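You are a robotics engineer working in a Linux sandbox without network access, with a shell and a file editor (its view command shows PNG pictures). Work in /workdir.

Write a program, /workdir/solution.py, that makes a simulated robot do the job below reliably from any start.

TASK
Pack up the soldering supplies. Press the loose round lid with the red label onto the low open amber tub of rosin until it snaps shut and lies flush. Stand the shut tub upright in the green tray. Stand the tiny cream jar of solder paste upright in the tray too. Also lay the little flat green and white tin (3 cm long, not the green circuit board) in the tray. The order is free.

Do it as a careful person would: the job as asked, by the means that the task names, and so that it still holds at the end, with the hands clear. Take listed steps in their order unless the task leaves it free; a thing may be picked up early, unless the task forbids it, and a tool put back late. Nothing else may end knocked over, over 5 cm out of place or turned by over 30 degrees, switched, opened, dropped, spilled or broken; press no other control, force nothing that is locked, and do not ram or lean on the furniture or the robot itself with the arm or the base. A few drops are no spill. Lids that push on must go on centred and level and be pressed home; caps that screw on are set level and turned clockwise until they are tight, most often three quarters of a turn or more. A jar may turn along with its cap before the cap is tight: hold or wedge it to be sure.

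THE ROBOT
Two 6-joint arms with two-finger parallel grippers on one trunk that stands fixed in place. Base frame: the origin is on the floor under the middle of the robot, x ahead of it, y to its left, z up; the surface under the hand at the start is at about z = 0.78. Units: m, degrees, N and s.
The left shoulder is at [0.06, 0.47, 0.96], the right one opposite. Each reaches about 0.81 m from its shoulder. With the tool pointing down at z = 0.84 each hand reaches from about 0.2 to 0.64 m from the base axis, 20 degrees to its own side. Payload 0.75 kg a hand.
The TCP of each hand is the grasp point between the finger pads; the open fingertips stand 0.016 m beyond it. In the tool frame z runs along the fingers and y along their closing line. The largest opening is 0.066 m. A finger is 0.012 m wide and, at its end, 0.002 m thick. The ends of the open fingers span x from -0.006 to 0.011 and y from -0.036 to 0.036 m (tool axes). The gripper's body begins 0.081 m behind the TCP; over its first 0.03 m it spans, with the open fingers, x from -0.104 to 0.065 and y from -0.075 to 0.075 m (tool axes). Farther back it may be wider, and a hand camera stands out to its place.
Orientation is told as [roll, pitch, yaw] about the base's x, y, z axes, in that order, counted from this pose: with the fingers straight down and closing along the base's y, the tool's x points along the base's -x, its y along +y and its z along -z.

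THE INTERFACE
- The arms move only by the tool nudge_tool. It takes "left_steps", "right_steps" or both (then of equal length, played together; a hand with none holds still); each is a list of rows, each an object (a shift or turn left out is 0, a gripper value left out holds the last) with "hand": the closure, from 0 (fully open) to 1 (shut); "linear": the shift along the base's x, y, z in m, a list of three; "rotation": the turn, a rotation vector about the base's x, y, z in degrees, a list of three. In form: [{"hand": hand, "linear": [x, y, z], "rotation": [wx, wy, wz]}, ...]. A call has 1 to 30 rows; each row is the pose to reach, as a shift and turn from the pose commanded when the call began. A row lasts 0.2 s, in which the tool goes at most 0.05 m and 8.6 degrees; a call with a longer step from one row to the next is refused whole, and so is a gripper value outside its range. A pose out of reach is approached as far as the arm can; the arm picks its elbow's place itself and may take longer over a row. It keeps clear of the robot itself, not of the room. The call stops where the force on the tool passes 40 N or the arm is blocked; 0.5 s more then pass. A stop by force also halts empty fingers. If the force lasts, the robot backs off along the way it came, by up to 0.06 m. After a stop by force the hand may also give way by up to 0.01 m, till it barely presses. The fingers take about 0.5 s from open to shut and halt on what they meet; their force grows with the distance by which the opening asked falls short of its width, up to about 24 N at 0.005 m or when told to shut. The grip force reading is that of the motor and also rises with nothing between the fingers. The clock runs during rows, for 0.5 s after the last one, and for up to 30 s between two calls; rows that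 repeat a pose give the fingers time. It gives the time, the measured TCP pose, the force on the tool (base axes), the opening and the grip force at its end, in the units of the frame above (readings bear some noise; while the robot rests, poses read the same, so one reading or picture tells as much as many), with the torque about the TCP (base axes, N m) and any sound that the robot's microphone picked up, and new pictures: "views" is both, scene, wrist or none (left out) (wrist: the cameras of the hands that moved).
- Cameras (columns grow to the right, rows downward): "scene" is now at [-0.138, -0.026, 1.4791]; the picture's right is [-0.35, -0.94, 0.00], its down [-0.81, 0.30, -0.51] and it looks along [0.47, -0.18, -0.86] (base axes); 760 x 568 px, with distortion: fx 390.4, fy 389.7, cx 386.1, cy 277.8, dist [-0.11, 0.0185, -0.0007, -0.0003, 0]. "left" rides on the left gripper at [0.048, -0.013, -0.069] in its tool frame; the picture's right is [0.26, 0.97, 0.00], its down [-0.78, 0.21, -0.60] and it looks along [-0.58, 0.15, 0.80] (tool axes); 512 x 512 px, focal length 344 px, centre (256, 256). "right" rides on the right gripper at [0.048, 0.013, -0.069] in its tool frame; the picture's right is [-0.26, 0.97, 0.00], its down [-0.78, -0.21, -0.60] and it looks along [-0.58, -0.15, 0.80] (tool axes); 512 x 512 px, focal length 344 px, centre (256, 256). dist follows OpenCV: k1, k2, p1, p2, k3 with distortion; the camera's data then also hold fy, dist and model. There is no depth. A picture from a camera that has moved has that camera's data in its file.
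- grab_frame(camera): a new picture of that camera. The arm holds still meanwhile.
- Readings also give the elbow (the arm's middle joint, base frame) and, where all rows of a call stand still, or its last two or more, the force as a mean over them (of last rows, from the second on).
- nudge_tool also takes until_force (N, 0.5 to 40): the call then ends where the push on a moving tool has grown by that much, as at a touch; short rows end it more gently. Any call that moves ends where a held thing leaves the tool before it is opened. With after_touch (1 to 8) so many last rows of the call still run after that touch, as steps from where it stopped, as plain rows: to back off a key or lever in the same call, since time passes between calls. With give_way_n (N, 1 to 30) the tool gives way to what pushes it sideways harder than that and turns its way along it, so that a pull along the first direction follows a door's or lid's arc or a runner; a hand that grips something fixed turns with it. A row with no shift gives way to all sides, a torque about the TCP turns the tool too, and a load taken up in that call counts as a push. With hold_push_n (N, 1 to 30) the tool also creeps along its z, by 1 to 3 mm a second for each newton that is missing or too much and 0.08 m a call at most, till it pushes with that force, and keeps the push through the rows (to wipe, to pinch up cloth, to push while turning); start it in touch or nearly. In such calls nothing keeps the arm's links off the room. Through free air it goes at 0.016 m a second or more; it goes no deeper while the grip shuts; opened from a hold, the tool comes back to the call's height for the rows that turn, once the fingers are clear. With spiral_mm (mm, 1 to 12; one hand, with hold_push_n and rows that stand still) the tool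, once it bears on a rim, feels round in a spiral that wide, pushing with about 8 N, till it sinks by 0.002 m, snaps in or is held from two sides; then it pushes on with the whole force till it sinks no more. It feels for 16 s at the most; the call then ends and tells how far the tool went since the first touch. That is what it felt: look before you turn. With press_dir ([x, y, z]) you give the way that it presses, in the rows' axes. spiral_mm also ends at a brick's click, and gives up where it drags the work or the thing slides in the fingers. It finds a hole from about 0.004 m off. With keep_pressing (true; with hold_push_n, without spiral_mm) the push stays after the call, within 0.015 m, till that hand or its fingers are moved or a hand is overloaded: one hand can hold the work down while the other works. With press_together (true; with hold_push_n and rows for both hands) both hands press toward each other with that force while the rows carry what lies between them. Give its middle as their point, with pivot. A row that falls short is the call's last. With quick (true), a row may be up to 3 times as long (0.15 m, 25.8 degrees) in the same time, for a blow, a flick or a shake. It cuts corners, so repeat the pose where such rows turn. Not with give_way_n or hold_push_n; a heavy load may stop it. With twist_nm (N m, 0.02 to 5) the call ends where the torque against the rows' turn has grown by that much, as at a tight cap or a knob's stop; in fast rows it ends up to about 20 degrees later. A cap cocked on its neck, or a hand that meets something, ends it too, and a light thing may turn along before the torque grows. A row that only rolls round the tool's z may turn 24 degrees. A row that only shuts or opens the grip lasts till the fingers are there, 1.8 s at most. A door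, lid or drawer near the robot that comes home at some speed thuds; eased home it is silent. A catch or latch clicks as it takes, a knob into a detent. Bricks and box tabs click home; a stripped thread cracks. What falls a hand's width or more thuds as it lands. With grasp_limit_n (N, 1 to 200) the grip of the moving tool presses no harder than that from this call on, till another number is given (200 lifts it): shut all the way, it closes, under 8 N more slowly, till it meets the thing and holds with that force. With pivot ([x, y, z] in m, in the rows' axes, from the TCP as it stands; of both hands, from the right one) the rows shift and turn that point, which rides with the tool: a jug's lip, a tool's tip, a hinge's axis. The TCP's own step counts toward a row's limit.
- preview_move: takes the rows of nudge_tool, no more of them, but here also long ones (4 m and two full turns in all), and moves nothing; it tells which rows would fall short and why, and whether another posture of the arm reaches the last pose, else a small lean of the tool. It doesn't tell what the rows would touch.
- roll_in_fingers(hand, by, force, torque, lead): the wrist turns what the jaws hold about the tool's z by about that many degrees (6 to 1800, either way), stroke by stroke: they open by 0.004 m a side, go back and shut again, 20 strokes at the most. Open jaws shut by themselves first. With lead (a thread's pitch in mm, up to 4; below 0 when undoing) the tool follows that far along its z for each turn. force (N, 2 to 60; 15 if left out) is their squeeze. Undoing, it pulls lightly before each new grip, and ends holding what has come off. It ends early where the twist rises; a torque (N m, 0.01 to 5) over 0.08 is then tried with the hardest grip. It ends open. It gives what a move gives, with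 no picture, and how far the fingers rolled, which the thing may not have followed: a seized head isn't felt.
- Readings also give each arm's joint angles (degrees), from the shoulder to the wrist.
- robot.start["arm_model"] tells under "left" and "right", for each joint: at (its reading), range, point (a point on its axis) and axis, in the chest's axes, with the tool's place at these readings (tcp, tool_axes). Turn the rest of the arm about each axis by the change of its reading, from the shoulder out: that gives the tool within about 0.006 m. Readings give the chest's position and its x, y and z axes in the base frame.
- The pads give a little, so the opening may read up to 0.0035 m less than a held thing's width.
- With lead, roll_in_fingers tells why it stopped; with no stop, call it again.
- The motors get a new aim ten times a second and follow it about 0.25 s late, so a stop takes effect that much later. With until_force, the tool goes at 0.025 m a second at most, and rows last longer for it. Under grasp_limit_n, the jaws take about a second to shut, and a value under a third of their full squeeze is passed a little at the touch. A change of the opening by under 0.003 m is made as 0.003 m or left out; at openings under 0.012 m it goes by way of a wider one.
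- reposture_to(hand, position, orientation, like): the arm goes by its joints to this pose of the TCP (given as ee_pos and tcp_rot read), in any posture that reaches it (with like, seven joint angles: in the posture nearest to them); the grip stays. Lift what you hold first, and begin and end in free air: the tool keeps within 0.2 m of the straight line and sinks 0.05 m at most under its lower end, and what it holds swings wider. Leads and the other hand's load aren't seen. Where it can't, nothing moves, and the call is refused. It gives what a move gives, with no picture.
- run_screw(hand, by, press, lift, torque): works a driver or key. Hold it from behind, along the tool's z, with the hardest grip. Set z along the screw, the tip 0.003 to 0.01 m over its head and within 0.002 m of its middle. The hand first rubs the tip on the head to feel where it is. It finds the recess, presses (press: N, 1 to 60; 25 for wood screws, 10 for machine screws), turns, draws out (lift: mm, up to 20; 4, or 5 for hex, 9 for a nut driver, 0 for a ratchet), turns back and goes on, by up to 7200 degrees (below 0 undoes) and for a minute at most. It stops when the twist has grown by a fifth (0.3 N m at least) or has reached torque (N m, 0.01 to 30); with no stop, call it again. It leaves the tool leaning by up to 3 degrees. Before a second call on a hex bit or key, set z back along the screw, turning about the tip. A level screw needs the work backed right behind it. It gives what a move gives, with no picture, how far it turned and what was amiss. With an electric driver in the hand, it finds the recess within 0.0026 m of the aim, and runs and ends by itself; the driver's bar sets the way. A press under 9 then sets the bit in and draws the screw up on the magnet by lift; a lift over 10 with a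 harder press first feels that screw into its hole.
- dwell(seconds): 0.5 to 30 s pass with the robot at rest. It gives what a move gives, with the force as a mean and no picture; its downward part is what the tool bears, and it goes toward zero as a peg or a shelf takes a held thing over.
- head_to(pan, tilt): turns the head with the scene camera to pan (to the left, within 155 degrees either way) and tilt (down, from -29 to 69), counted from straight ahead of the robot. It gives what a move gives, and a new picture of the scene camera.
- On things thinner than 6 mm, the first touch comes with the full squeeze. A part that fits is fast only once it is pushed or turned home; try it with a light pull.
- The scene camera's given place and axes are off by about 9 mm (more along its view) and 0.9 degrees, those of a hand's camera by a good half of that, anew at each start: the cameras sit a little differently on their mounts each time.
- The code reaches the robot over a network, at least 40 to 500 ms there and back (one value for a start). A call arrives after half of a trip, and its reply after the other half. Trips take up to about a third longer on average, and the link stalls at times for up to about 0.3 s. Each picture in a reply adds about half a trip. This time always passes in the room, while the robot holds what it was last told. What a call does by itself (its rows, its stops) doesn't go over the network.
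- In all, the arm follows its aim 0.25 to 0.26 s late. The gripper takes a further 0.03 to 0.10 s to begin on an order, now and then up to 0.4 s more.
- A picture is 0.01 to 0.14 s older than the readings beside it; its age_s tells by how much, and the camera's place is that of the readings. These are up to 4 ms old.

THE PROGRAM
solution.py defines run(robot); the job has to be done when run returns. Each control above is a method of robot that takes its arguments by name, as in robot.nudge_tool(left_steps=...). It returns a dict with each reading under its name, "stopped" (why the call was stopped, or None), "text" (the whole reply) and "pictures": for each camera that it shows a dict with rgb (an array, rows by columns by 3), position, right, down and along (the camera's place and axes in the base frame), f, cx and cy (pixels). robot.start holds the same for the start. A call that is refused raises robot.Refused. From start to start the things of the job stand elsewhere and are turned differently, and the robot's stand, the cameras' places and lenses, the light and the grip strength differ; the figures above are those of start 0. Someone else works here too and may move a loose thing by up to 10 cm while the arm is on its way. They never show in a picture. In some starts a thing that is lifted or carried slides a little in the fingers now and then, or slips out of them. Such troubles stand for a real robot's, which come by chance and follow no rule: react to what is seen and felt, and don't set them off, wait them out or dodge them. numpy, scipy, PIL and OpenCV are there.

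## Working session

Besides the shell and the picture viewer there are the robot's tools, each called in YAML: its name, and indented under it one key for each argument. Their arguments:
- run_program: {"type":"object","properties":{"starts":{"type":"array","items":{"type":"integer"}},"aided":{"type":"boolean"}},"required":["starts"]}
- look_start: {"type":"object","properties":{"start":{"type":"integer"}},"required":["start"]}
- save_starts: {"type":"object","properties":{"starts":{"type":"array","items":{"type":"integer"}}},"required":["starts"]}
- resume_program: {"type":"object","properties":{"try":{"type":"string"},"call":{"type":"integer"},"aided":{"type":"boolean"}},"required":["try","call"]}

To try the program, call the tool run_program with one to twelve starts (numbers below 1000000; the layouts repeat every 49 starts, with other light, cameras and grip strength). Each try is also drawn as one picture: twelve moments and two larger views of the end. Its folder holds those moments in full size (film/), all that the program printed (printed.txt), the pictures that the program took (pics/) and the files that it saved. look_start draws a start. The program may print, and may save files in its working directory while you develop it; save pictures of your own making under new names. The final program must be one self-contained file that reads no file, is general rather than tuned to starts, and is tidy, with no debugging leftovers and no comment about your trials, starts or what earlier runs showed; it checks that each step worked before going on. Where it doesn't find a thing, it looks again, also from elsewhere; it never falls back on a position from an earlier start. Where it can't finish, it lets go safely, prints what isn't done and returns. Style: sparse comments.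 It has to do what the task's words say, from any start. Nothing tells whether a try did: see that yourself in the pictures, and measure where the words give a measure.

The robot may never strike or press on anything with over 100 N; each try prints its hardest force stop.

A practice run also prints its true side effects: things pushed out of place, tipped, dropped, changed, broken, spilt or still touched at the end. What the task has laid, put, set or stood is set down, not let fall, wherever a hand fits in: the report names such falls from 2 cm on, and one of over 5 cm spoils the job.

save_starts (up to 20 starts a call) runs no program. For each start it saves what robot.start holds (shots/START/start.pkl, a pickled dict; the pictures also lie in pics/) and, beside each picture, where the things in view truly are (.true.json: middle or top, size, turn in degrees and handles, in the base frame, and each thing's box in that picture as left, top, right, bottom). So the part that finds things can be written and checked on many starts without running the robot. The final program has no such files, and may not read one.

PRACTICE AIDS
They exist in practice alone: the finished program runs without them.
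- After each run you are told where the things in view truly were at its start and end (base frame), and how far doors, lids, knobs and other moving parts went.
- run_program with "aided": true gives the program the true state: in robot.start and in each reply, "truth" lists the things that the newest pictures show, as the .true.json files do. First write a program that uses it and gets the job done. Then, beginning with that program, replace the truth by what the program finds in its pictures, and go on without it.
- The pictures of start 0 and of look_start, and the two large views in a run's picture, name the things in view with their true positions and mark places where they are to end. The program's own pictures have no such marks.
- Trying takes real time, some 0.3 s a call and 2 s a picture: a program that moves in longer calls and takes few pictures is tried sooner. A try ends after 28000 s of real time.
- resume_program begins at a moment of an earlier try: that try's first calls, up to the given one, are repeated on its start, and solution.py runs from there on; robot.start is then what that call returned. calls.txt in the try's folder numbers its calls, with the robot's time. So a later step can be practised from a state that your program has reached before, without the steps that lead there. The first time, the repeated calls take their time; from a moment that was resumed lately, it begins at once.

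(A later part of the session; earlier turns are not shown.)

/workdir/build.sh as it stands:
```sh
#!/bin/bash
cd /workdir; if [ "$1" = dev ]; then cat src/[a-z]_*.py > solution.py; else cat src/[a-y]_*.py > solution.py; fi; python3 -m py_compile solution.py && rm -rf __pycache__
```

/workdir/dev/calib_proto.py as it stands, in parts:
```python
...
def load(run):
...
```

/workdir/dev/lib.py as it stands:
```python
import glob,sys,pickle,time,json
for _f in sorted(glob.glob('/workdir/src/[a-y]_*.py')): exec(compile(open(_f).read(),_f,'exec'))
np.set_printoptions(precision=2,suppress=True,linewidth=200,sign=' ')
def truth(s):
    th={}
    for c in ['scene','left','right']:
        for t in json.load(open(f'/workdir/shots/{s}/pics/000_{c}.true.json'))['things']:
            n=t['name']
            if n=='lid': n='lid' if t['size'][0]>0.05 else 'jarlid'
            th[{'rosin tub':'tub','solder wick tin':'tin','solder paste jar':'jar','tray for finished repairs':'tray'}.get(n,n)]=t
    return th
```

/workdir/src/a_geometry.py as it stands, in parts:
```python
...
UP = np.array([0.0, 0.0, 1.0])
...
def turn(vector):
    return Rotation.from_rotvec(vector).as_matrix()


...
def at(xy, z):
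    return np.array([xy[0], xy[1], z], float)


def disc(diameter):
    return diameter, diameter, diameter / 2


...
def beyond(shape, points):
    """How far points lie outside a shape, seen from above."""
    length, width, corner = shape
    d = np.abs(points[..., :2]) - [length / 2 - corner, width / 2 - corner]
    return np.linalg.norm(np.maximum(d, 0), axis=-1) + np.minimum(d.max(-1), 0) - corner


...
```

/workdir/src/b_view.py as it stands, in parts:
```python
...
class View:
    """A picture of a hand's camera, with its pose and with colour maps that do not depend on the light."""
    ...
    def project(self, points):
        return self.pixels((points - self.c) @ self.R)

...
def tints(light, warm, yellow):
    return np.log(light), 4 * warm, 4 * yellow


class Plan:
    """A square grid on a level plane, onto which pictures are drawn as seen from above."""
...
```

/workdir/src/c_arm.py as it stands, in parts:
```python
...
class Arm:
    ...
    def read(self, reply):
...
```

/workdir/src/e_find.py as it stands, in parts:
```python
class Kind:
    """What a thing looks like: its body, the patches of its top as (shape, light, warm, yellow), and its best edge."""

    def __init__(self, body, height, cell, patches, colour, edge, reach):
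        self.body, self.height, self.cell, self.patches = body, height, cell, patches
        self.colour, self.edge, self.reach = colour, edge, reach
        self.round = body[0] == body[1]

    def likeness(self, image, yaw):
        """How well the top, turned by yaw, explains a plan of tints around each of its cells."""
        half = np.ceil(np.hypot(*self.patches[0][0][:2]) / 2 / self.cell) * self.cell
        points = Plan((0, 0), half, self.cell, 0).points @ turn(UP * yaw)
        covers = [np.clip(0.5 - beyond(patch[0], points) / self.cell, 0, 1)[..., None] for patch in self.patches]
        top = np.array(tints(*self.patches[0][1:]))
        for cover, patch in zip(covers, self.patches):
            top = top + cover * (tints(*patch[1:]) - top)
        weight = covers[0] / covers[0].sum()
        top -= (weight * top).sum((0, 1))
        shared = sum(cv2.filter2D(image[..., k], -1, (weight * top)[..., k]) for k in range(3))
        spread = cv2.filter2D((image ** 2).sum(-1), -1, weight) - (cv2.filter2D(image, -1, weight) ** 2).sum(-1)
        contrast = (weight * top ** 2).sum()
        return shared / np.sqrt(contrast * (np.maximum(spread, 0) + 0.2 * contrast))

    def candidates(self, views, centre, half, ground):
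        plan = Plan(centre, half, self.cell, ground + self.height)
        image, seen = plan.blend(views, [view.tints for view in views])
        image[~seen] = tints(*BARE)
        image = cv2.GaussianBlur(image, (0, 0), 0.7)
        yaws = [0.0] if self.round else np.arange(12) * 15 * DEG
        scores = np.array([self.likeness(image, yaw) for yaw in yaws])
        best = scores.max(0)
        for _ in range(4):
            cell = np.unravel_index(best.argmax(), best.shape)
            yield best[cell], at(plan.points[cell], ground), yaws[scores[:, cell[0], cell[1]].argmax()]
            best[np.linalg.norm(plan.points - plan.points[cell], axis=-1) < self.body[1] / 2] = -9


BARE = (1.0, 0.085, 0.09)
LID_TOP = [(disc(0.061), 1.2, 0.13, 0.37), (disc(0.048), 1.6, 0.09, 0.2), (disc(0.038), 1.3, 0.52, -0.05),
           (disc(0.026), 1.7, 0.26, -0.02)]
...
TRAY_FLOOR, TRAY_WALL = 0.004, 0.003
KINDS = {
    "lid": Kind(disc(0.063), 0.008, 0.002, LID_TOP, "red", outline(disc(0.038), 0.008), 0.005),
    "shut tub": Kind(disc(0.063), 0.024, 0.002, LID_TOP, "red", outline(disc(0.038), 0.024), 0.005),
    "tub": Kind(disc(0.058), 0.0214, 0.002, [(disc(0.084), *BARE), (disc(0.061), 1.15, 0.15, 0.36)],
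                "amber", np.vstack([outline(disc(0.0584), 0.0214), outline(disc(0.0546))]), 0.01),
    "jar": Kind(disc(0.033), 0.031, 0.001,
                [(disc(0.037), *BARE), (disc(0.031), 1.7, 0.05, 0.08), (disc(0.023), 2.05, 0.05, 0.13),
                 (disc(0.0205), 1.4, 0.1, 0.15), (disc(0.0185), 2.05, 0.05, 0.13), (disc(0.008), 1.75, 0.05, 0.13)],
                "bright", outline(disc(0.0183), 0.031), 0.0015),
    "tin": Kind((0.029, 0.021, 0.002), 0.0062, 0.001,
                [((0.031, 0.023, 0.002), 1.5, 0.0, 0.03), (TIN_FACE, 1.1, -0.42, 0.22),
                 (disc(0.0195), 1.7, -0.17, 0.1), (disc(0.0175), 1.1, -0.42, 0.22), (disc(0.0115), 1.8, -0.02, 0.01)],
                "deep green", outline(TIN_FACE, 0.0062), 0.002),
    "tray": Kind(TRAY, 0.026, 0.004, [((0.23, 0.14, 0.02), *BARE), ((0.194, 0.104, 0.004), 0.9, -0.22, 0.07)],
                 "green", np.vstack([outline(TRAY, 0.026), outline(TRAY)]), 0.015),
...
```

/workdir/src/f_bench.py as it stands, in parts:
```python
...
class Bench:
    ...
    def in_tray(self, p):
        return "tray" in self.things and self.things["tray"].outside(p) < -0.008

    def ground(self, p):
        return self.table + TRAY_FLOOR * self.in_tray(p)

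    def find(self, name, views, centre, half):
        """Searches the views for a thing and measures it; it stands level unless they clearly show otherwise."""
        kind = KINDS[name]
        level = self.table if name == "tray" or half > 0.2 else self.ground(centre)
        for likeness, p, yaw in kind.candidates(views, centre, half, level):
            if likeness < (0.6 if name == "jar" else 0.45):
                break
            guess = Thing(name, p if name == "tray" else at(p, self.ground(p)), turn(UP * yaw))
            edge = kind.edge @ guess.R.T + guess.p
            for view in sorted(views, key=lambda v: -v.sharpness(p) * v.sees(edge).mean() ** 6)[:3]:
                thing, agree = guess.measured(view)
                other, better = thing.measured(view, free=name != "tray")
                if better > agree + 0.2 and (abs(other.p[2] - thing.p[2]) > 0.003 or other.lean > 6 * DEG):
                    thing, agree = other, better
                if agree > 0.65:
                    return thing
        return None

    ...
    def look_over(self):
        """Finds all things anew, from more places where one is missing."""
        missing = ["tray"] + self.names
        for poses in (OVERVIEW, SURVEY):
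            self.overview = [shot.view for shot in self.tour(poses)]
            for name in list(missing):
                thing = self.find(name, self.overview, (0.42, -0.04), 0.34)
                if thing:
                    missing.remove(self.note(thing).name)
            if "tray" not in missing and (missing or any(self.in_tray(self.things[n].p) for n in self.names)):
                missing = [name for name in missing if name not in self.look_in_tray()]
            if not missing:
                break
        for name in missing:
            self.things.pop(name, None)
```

run_program:
  starts: [17]
  aided: true

```text
start 17: the program ran to its end; ended at 125 s after 64 calls; force stops 0; side effects: none; picture: runs/013_start17/film.png
truly, at the start (base frame, m): rosin tub middle [0.389, 0.016, 0.791], turned -173.0 degrees; solder wick tin middle [0.46, 0.033, 0.783], turned -131.0 degrees; finished tray top [0.409, -0.146, 0.784], turned 171.0 degrees; solder paste jar middle [0.3, -0.04, 0.795], turned -90.0 degrees; lid middle [0.33, 0.1, 0.784], turned -90.0 degrees; lid middle [0.3, -0.04, 0.807], turned -90.0 degrees; tray for finished repairs middle [0.409, -0.146, 0.793], turned 171.0 degrees; soldering iron middle [0.565, 0.076, 0.811], turned 0.0 degrees; speaker board middle [0.525, -0.05, 0.781], turned -90.0 degrees; iron rest middle [0.565, 0.085, 0.8], turned -90.0 degrees; iron cord middle [0.552, 0.348, 0.786]; brass wool middle [0.675, 0.05, 0.794]; brass wool pot middle [0.675, 0.05, 0.795], turned -90.0 degrees
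truly, at the end (base frame, m): rosin tub middle [0.389, 0.016, 0.791], turned -173.0 degrees; solder wick tin middle [0.46, 0.033, 0.783], turned -131.0 degrees; finished tray top [0.409, -0.146, 0.784], turned 171.0 degrees; solder paste jar middle [0.4, -0.209, 0.799], turned -89.0 degrees; lid middle [0.4, -0.209, 0.811], turned -89.0 degrees; tray for finished repairs middle [0.409, -0.146, 0.793], turned 171.0 degrees; speaker board middle [0.525, -0.05, 0.781], turned -90.0 degrees; lid middle [0.33, 0.1, 0.784], turned -90.0 degrees; iron cord middle [0.552, 0.348, 0.786]; yellow cloth middle [0.711, -0.284, 0.783], its own corners [[0.63, -0.212, 0.787], [0.64, -0.359, 0.783], [0.787, -0.354, 0.784], [0.774, -0.211, 0.783]], 100% lying open; spare battery middle [0.722, -0.125, 0.782], turned 94.0 degrees; iron rest middle [0.565, 0.085, 0.8], turned -90.0 degrees; soldering iron middle [0.565, 0.076, 0.811], turned 0.0 degrees; new speaker middle [0.725, -0.065, 0.782], turned -90.0 degrees; brass wool middle [0.675, 0.05, 0.794]; brass wool pot middle [0.675, 0.05, 0.795], turned -90.0 degrees
table 0.7805207080440875
line 1030, in run
    job.pack('jar');job.pack('tin');job.shut();job.pack('shut tub');print(job.look_in_tray())
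    ~~~~~~~~^^^^^^^
  File "solution.py", line 994, in g
    try: r=f(self,*a,**k)
           ~^^^^^^^^^^^^^
  File "solution.py", line 914, in pack
    self.set_down(arm, p, R, gap)
    ~~~~~~~~~~~~~^^^^^^^^^^^^^^^^
  File "solution.py", line 994, in g
    try: r=f(self,*a,**k)
           ~^^^^^^^^^^^^^
  File "solution.py", line 871, in set_down
    return self.look_at(arm, thing.name, 0.05)
           ~~~~~~~~~~~~^^^^^^^^^^^^^^^^^^^^^^^
  File "solution.py", line 698, in look_at
    raise Trouble(f"the {name} is not where it was")
<run_path>.Trouble: the jar is not where it was
```

```bash
cd /workdir && sed -n '/look_over/,$p' runs/013_start17/trace.txt | grep -v 'move(.*n=.*err' | cut -c1-200 | tail -60; ls runs/013_start17/pics | tail -4
```

```text
[30] look_over()
  [44] cand (0.724,[ 404.  -148.   780.5],1.309)
  [44] measured(view19) -> (<tray [ 407.1 -150.1  780.5] yaw 80 lean 0.0>,0.8923)
  [44] measured(view19{'free': False}) -> (<tray [ 407.1 -150.1  780.5] yaw 80 lean 0.0>,0.8923)
 [44] find(tray, (view14,view15,view16,view17,view18,view19), (0.42,-0.04), 0.34) -> <tray [ 407.1 -150.1  780.5] yaw 80 lean 0.0>
  [44] cand (0.826,[297.  -42.  780.5],0)
  [44] measured(view19) -> (<jar [297.4 -42.3 780.5] yaw -0 lean 0.0>,1)
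  [44] measured(view19{'free': True}) -> (<jar [298.1 -40.3 774.8] yaw -0 lean 1.8>,1)
 [44] find(jar, (view14,view15,view16,view17,view18,view19), (0.42,-0.04), 0.34) -> <jar [297.4 -42.3 780.5] yaw -0 lean 0.0>
  [44] cand (0.6692,[ 459.    29.   780.5],0.7854)
  [44] measured(view15) -> (<tin [ 459.1   28.7  780.5] yaw 48 lean 0.0>,0.9222)
  [44] measured(view15{'free': True}) -> (<tin [ 462.4   24.4  769.9] yaw 48 lean 5.3>,0.9889)
 [44] find(tin, (view14,view15,view16,view17,view18,view19), (0.42,-0.04), 0.34) -> <tin [ 459.1   28.7  780.5] yaw 48 lean 0.0>
  [44] cand (0.8074,[ 330.    98.   780.5],0)
  [44] measured(view15) -> (<lid [ 329.6   97.5  780.5] yaw 0 lean 0.0>,1)
  [44] measured(view15{'free': True}) -> (<lid [ 329.    97.   777.7] yaw 0 lean 1.0>,1)
 [44] find(lid, (view14,view15,view16,view17,view18,view19), (0.42,-0.04), 0.34) -> <lid [ 329.6   97.5  780.5] yaw 0 lean 0.0>
  [44] cand (0.6826,[ 386.    12.   780.5],0)
  [44] measured(view16) -> (<tub [ 387.8   12.2  780.5] yaw -0 lean 0.0>,1)
  [44] measured(view16{'free': True}) -> (<tub [ 389.4   11.2  777.6] yaw 0 lean 3.9>,1)
 [44] find(tub, (view14,view15,view16,view17,view18,view19), (0.42,-0.04), 0.34) -> <tub [ 387.8   12.2  780.5] yaw -0 lean 0.0>
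[44] pack(jar)
 [44] pick(right, jar)
  [45] set_gap(0.066) None n=1  p [ 251.8 -114.4  982.9] gap 0.066 F [  8.  14.   2.]
  [45] grasp_for(right, <jar [297.4 -42.3 780.5] yaw -0 lean 0.0>) -> (R(h61,t0),0.047)
   [47] cand (0.7687,[297.4 -42.3 780.5],0)
   [47] measured(view20) -> (<jar [297.5 -42.4 780.5] yaw 0 lean 0.0>,1)
   [47] measured(view20{'free': True}) -> (<jar [297.1 -42.4 782.7] yaw -0 lean 0.8>,1)
  [47] find(jar, (view20), [297.4 -42.3 780.5], 0.12) -> <jar [297.5 -42.4 780.5] yaw 0 lean 0.0>
  [47] grasp_for(right, <jar [297.5 -42.4 780.5] yaw 0 lean 0.0>) -> (R(h61,t0),0.047)
  [48] set_gap(0.047) None n=1  p [297.4 -39.4 888.8] gap 0.0469 F [ -8. -15.  -0.]
  [50] settle([299.1 -39.5 838.7], R(h61,t0), 0.003) True n=0  err [-1.1  0.2 -0.6] F [ 0.  1.  6.]
   [51] cand (0.6409,[297.5 -42.4 780.5],0)
   [51] measured(view21) -> (<jar [297.3 -42.4 780.5] yaw 0 lean 0.0>,1)
   [51] measured(view21{'free': True}) -> (<jar [296.5 -43.4 783.2] yaw -0 lean 0.3>,1)
  [51] find(jar, (view21), [297.5 -42.4 780.5], 0.05) -> <jar [297.3 -42.4 780.5] yaw 0 lean 0.0>
  [52] settle([299.  -39.6 830.7], R(h61,t0), (0.0012,0.001,0.0015)) True n=0  err [-0.7  0.6  1.5] F [-0.  1.  5.]
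  [53] settle([299.  -39.6 807.7], R(h61,t0), (0.0015,0.002,0.0008), 5) True n=0  err [-0.3  0.2 -0.6] F [-0.  0.  6.]
  [54] grip 0.0292 [298.6 -39.3 806.9]
 [54] place_for() -> ([ 397.5 -209.2  810.9],R(h61,t0),0.0412)
 [54] ferry(right, [ 397.5 -209.2  810.9], R(h61,t0))
  [55] settle([298.6 -39.3 844.9], R(h61,t0), 0.003) True n=0  err [ 1.9  0.1 -0.6] F [ -0.   1. -10.]
  [57] settle([ 397.5 -209.2  844.9], R(h61,t0), 0.003) True n=1  err [-0.7 -0.9  0.6] F [ 2.  2.  6.]
 [57] set_down(right, [ 397.5 -209.2  810.9], R(h61,t0), 0.0412)
  [58] settle([ 397.5 -209.2  816.9], R(h61,t0), 0.002) True n=0  err [ 0.   0.6  1. ] F [ 2.  1.  6.]
  [59] settle([ 397.5 -209.2  809.9], R(h61,t0), (0.004,0.004,0.0015), 2) True n=0  err [-0.8  0.6  0.9] F [-1.  1.  6.]
  [60] set_gap(0.0412) None n=1  p [ 396.3 -209.8  810.4] gap 0.0412 F [ 1.  2.  6.]
  [62] settle([ 396.3 -209.8  845.7], R(h61,t0), 0.003) True n=1  err [-0.4  0.2  1.4] F [ 2.  1. -3.]
   [64] cand (0.4184,[ 394.9 -213.6  784.5],0)
  [64] find(jar, (view22), [ 394.9 -212.6  784.5], 0.05) -> None
 [64] set_down(right, [ 397.5 -209.2  810.9], R(h61,t0), 0.0412) TROUBLE the jar is not where it was
[64] pack(jar) TROUBLE the jar is not where it was
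065_right.json
065_right.png
081_right.json
081_right.png
```

```bash
cd /workdir && python3 - <<'EOF'
s=open('src/e_find.py').read()
s=s.replace('''    """What a thing looks like: its body, the patches of its top as (shape, light, warm, yellow), and its best edge."""

    def __init__(self, body, height, cell, patches, colour, edge, reach):
        self.body, self.height, self.cell, self.patches = body, height, cell, patches
''','''    """What a thing looks like: its body, the patches of its top as (shape, light, warm, yellow), and its best edge."""

    def __init__(self, body, height, cell, margin, patches, colour, edge, reach):
        self.body, self.height, self.cell, self.patches = body, height, cell, patches
        self.window = np.array(patches[0][0]) + [2 * margin, 2 * margin, margin]
''')
i=s.index('    def likeness');j=s.index('        top -= (weight')
s=s[:i]+'''    def likeness(self, image, yaw, ground):
        """How well the top, turned by yaw on a ground of that colour, matches the image around each cell."""
        def cover(shape):
            return np.clip(0.5 - beyond(shape, points) / self.cell, 0, 1)[..., None]

        half = np.ceil(np.hypot(*self.window[:2]) / 2 / self.cell) * self.cell
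        points = Plan((0, 0), half, self.cell, 0).points @ turn(UP * yaw)
        top = np.array(tints(*ground))
        for shape, *colour in self.patches:
            top = top + cover(shape) * (tints(*colour) - top)
        weight = cover(self.window) / cover(self.window).sum()
'''+s[j:]
s=s.replace('''    def candidates(self, views, centre, half, ground):
        plan = Plan(centre, half, self.cell, ground + self.height)''','''    def candidates(self, views, centre, half, ground):
        plan = Plan(centre, half, self.cell, centre[2] + self.height)''')
s=s.replace("image[~seen] = tints(*BARE)","image[~seen] = tints(*ground)").replace("self.likeness(image, yaw)","self.likeness(image, yaw, ground)").replace("at(plan.points[cell], ground)","at(plan.points[cell], centre[2])")
s=s.replace("BARE = (1.0, 0.085, 0.09)","BARE, TRAY_GREEN = (1.0, 0.085, 0.09), (0.9, -0.22, 0.07)")
s=s.replace("0.002, LID_TOP","0.002, 0.0, LID_TOP").replace("0.0214, 0.002, [(disc(0.084), *BARE), ","0.0214, 0.002, 0.012, [").replace("0.031, 0.001,\n                [(disc(0.037), *BARE), ","0.031, 0.001, 0.003,\n                [")
s=s.replace("0.0062, 0.001,\n","0.0062, 0.001, 0.0,\n").replace("0.004, [((0.23, 0.14, 0.02), *BARE), ((0.194, 0.104, 0.004), 0.9, -0.22, 0.07)]","0.004, 0.018, [((0.194, 0.104, 0.004), *TRAY_GREEN)]")
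open('src/e_find.py','w').write(s)
s=open('src/f_bench.py').read()
s=s.replace('''        level = self.table if name == "tray" or half > 0.2 else self.ground(centre)
        for likeness, p, yaw in kind.candidates(views, centre, half, level):''','''        inside = name != "tray" and half < 0.2 and self.in_tray(centre)
        centre = at(centre, self.table + TRAY_FLOOR * inside)
        for likeness, p, yaw in kind.candidates(views, centre, half, TRAY_GREEN if inside else BARE):''')
s=s.replace("(0.42, -0.04), 0.34","np.array([0.42, -0.04]), 0.34")
open('src/f_bench.py','w').write(s)
EOF
./build.sh dev; cat >> dev/lib.py <<'EOF'
def views(run):
    out=[]
    for pic,table,pose,mount,gap,side,T in pickle.load(open(glob.glob(f'/workdir/runs/{run}*/views.pkl')[0],'rb')):
        v=View(pic,table,pose,mount,gap);v.T=T;v.side=side;v.mount=mount;out.append(v)
    return out
def show(V,ks,size=400,ncol=3,marks=None):
    ims=[]
    for k in ks:
        im=V[k].rgb.copy()
        for pts in (marks or {}).get(k,[]):
            for x,y in V[k].project(pts): cv2.circle(im,(int(round(x)),int(round(y))),1,(0,255,255),-1)
        im=cv2.resize(im,(size,size),interpolation=cv2.INTER_AREA);cv2.putText(im,str(k),(4,size-6),0,0.6,(255,255,0),2);ims.append(im)
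    while len(ims)%ncol: ims.append(ims[0]*0)
    cv2.imwrite('/tmp/a.png',np.vstack([np.hstack(ims[i:i+ncol]) for i in range(0,len(ims),ncol)])[...,::-1])
EOF
cd dev; python3 -c "
from lib import *
V=views('013');print(next(KINDS['jar'].candidates([V[22]],np.array([.395,-.2126,.7845]),0.05,TRAY_GREEN)))
show(V,range(14,23),300,4)"
```

```text
(np.float64(0.7662482418999605), array([ 0.4 , -0.21,  0.78]), 0.0)
```

View /tmp/a.png

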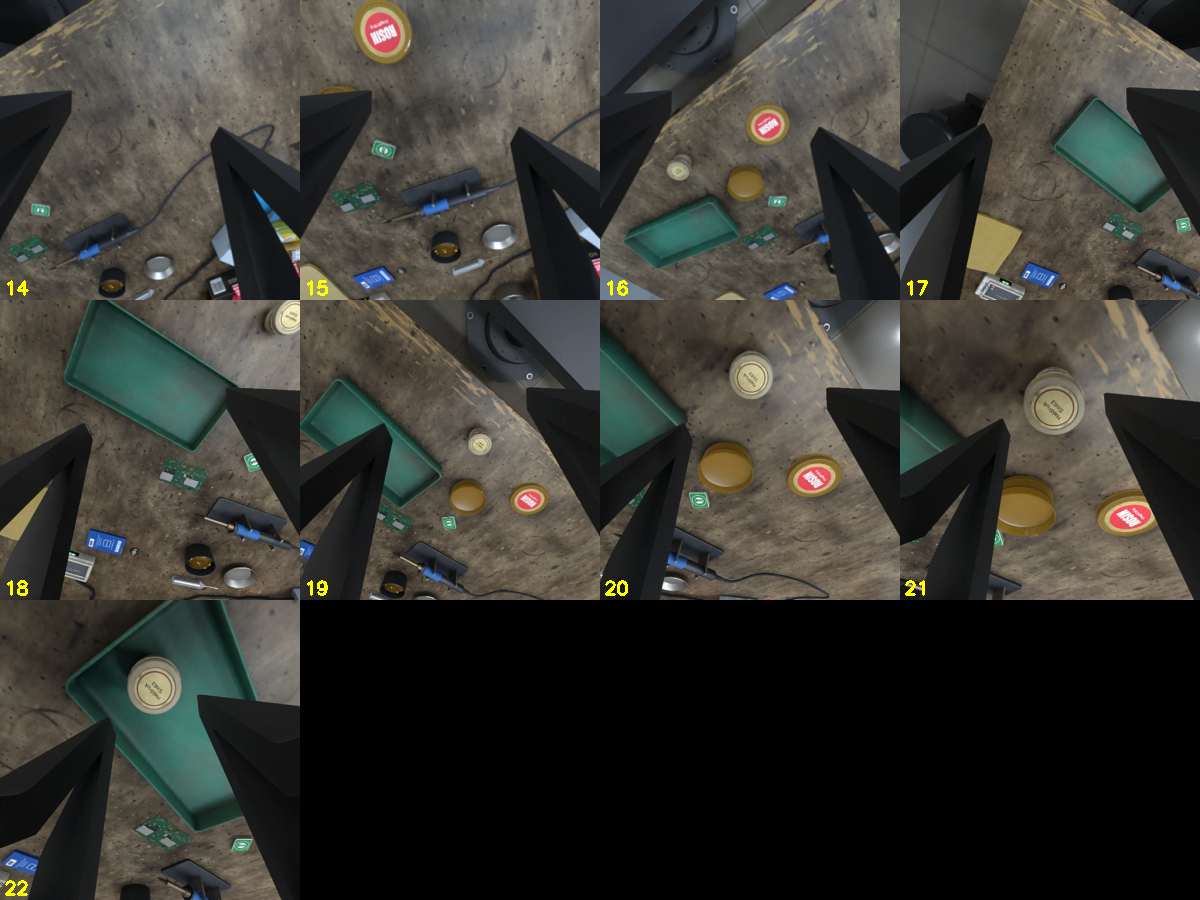

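run_program:
  starts: [17]
  aided: true

```text
start 17: the program ran to its end; ended at 363 s after 226 calls; force stops 0; side effects: none; picture: runs/014_start17/film.png
truly, at the start (base frame, m): rosin tub middle [0.389, 0.016, 0.791], turned -173.0 degrees; solder wick tin middle [0.46, 0.033, 0.783], turned -131.0 degrees; finished tray top [0.409, -0.146, 0.784], turned 171.0 degrees; solder paste jar middle [0.3, -0.04, 0.795], turned -90.0 degrees; lid middle [0.33, 0.1, 0.784], turned -90.0 degrees; lid middle [0.3, -0.04, 0.807], turned -90.0 degrees; tray for finished repairs middle [0.409, -0.146, 0.793], turned 171.0 degrees; soldering iron middle [0.565, 0.076, 0.811], turned 0.0 degrees; speaker board middle [0.525, -0.05, 0.781], turned -90.0 degrees; iron rest middle [0.565, 0.085, 0.8], turned -90.0 degrees; iron cord middle [0.552, 0.348, 0.786]; brass wool middle [0.675, 0.05, 0.794]; brass wool pot middle [0.675, 0.05, 0.795], turned -90.0 degrees
truly, at the end (base frame, m): rosin tub middle [0.418, -0.106, 0.795], turned 141.0 degrees; solder wick tin middle [0.404, -0.163, 0.787], turned 154.0 degrees; finished tray top [0.405, -0.144, 0.784], turned 171.0 degrees; solder paste jar middle [0.399, -0.208, 0.799], turned -89.0 degrees; lid middle [0.399, -0.208, 0.811], turned -89.0 degrees; lid middle [0.418, -0.106, 0.804], turned -129.0 degrees; tray for finished repairs middle [0.405, -0.144, 0.793], turned 171.0 degrees; speaker board middle [0.525, -0.05, 0.781], turned -90.0 degrees; iron cord middle [0.552, 0.348, 0.786]; soldering iron middle [0.565, 0.076, 0.811], turned 0.0 degrees; iron rest middle [0.565, 0.085, 0.8], turned -90.0 degrees; spare battery middle [0.722, -0.125, 0.782], turned 94.0 degrees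; yellow cloth middle [0.711, -0.284, 0.783], its own corners [[0.63, -0.212, 0.787], [0.64, -0.359, 0.783], [0.787, -0.354, 0.784], [0.774, -0.211, 0.783]], 100% lying open; new speaker middle [0.725, -0.065, 0.782], turned -90.0 degrees; station heat knob middle [0.649, 0.364, 0.807], turned to -120.0 degrees (shut -120.0, open 120.0); brass wool middle [0.675, 0.05, 0.794]
truly, parts that move: station heat knob turns from -120 (shut) to 120 (open) degrees: -120 at the start, -120 to -120 on the way, -120 at the end
table 0.7807555889531075
['jar', 'tin', 'shut tub']
```

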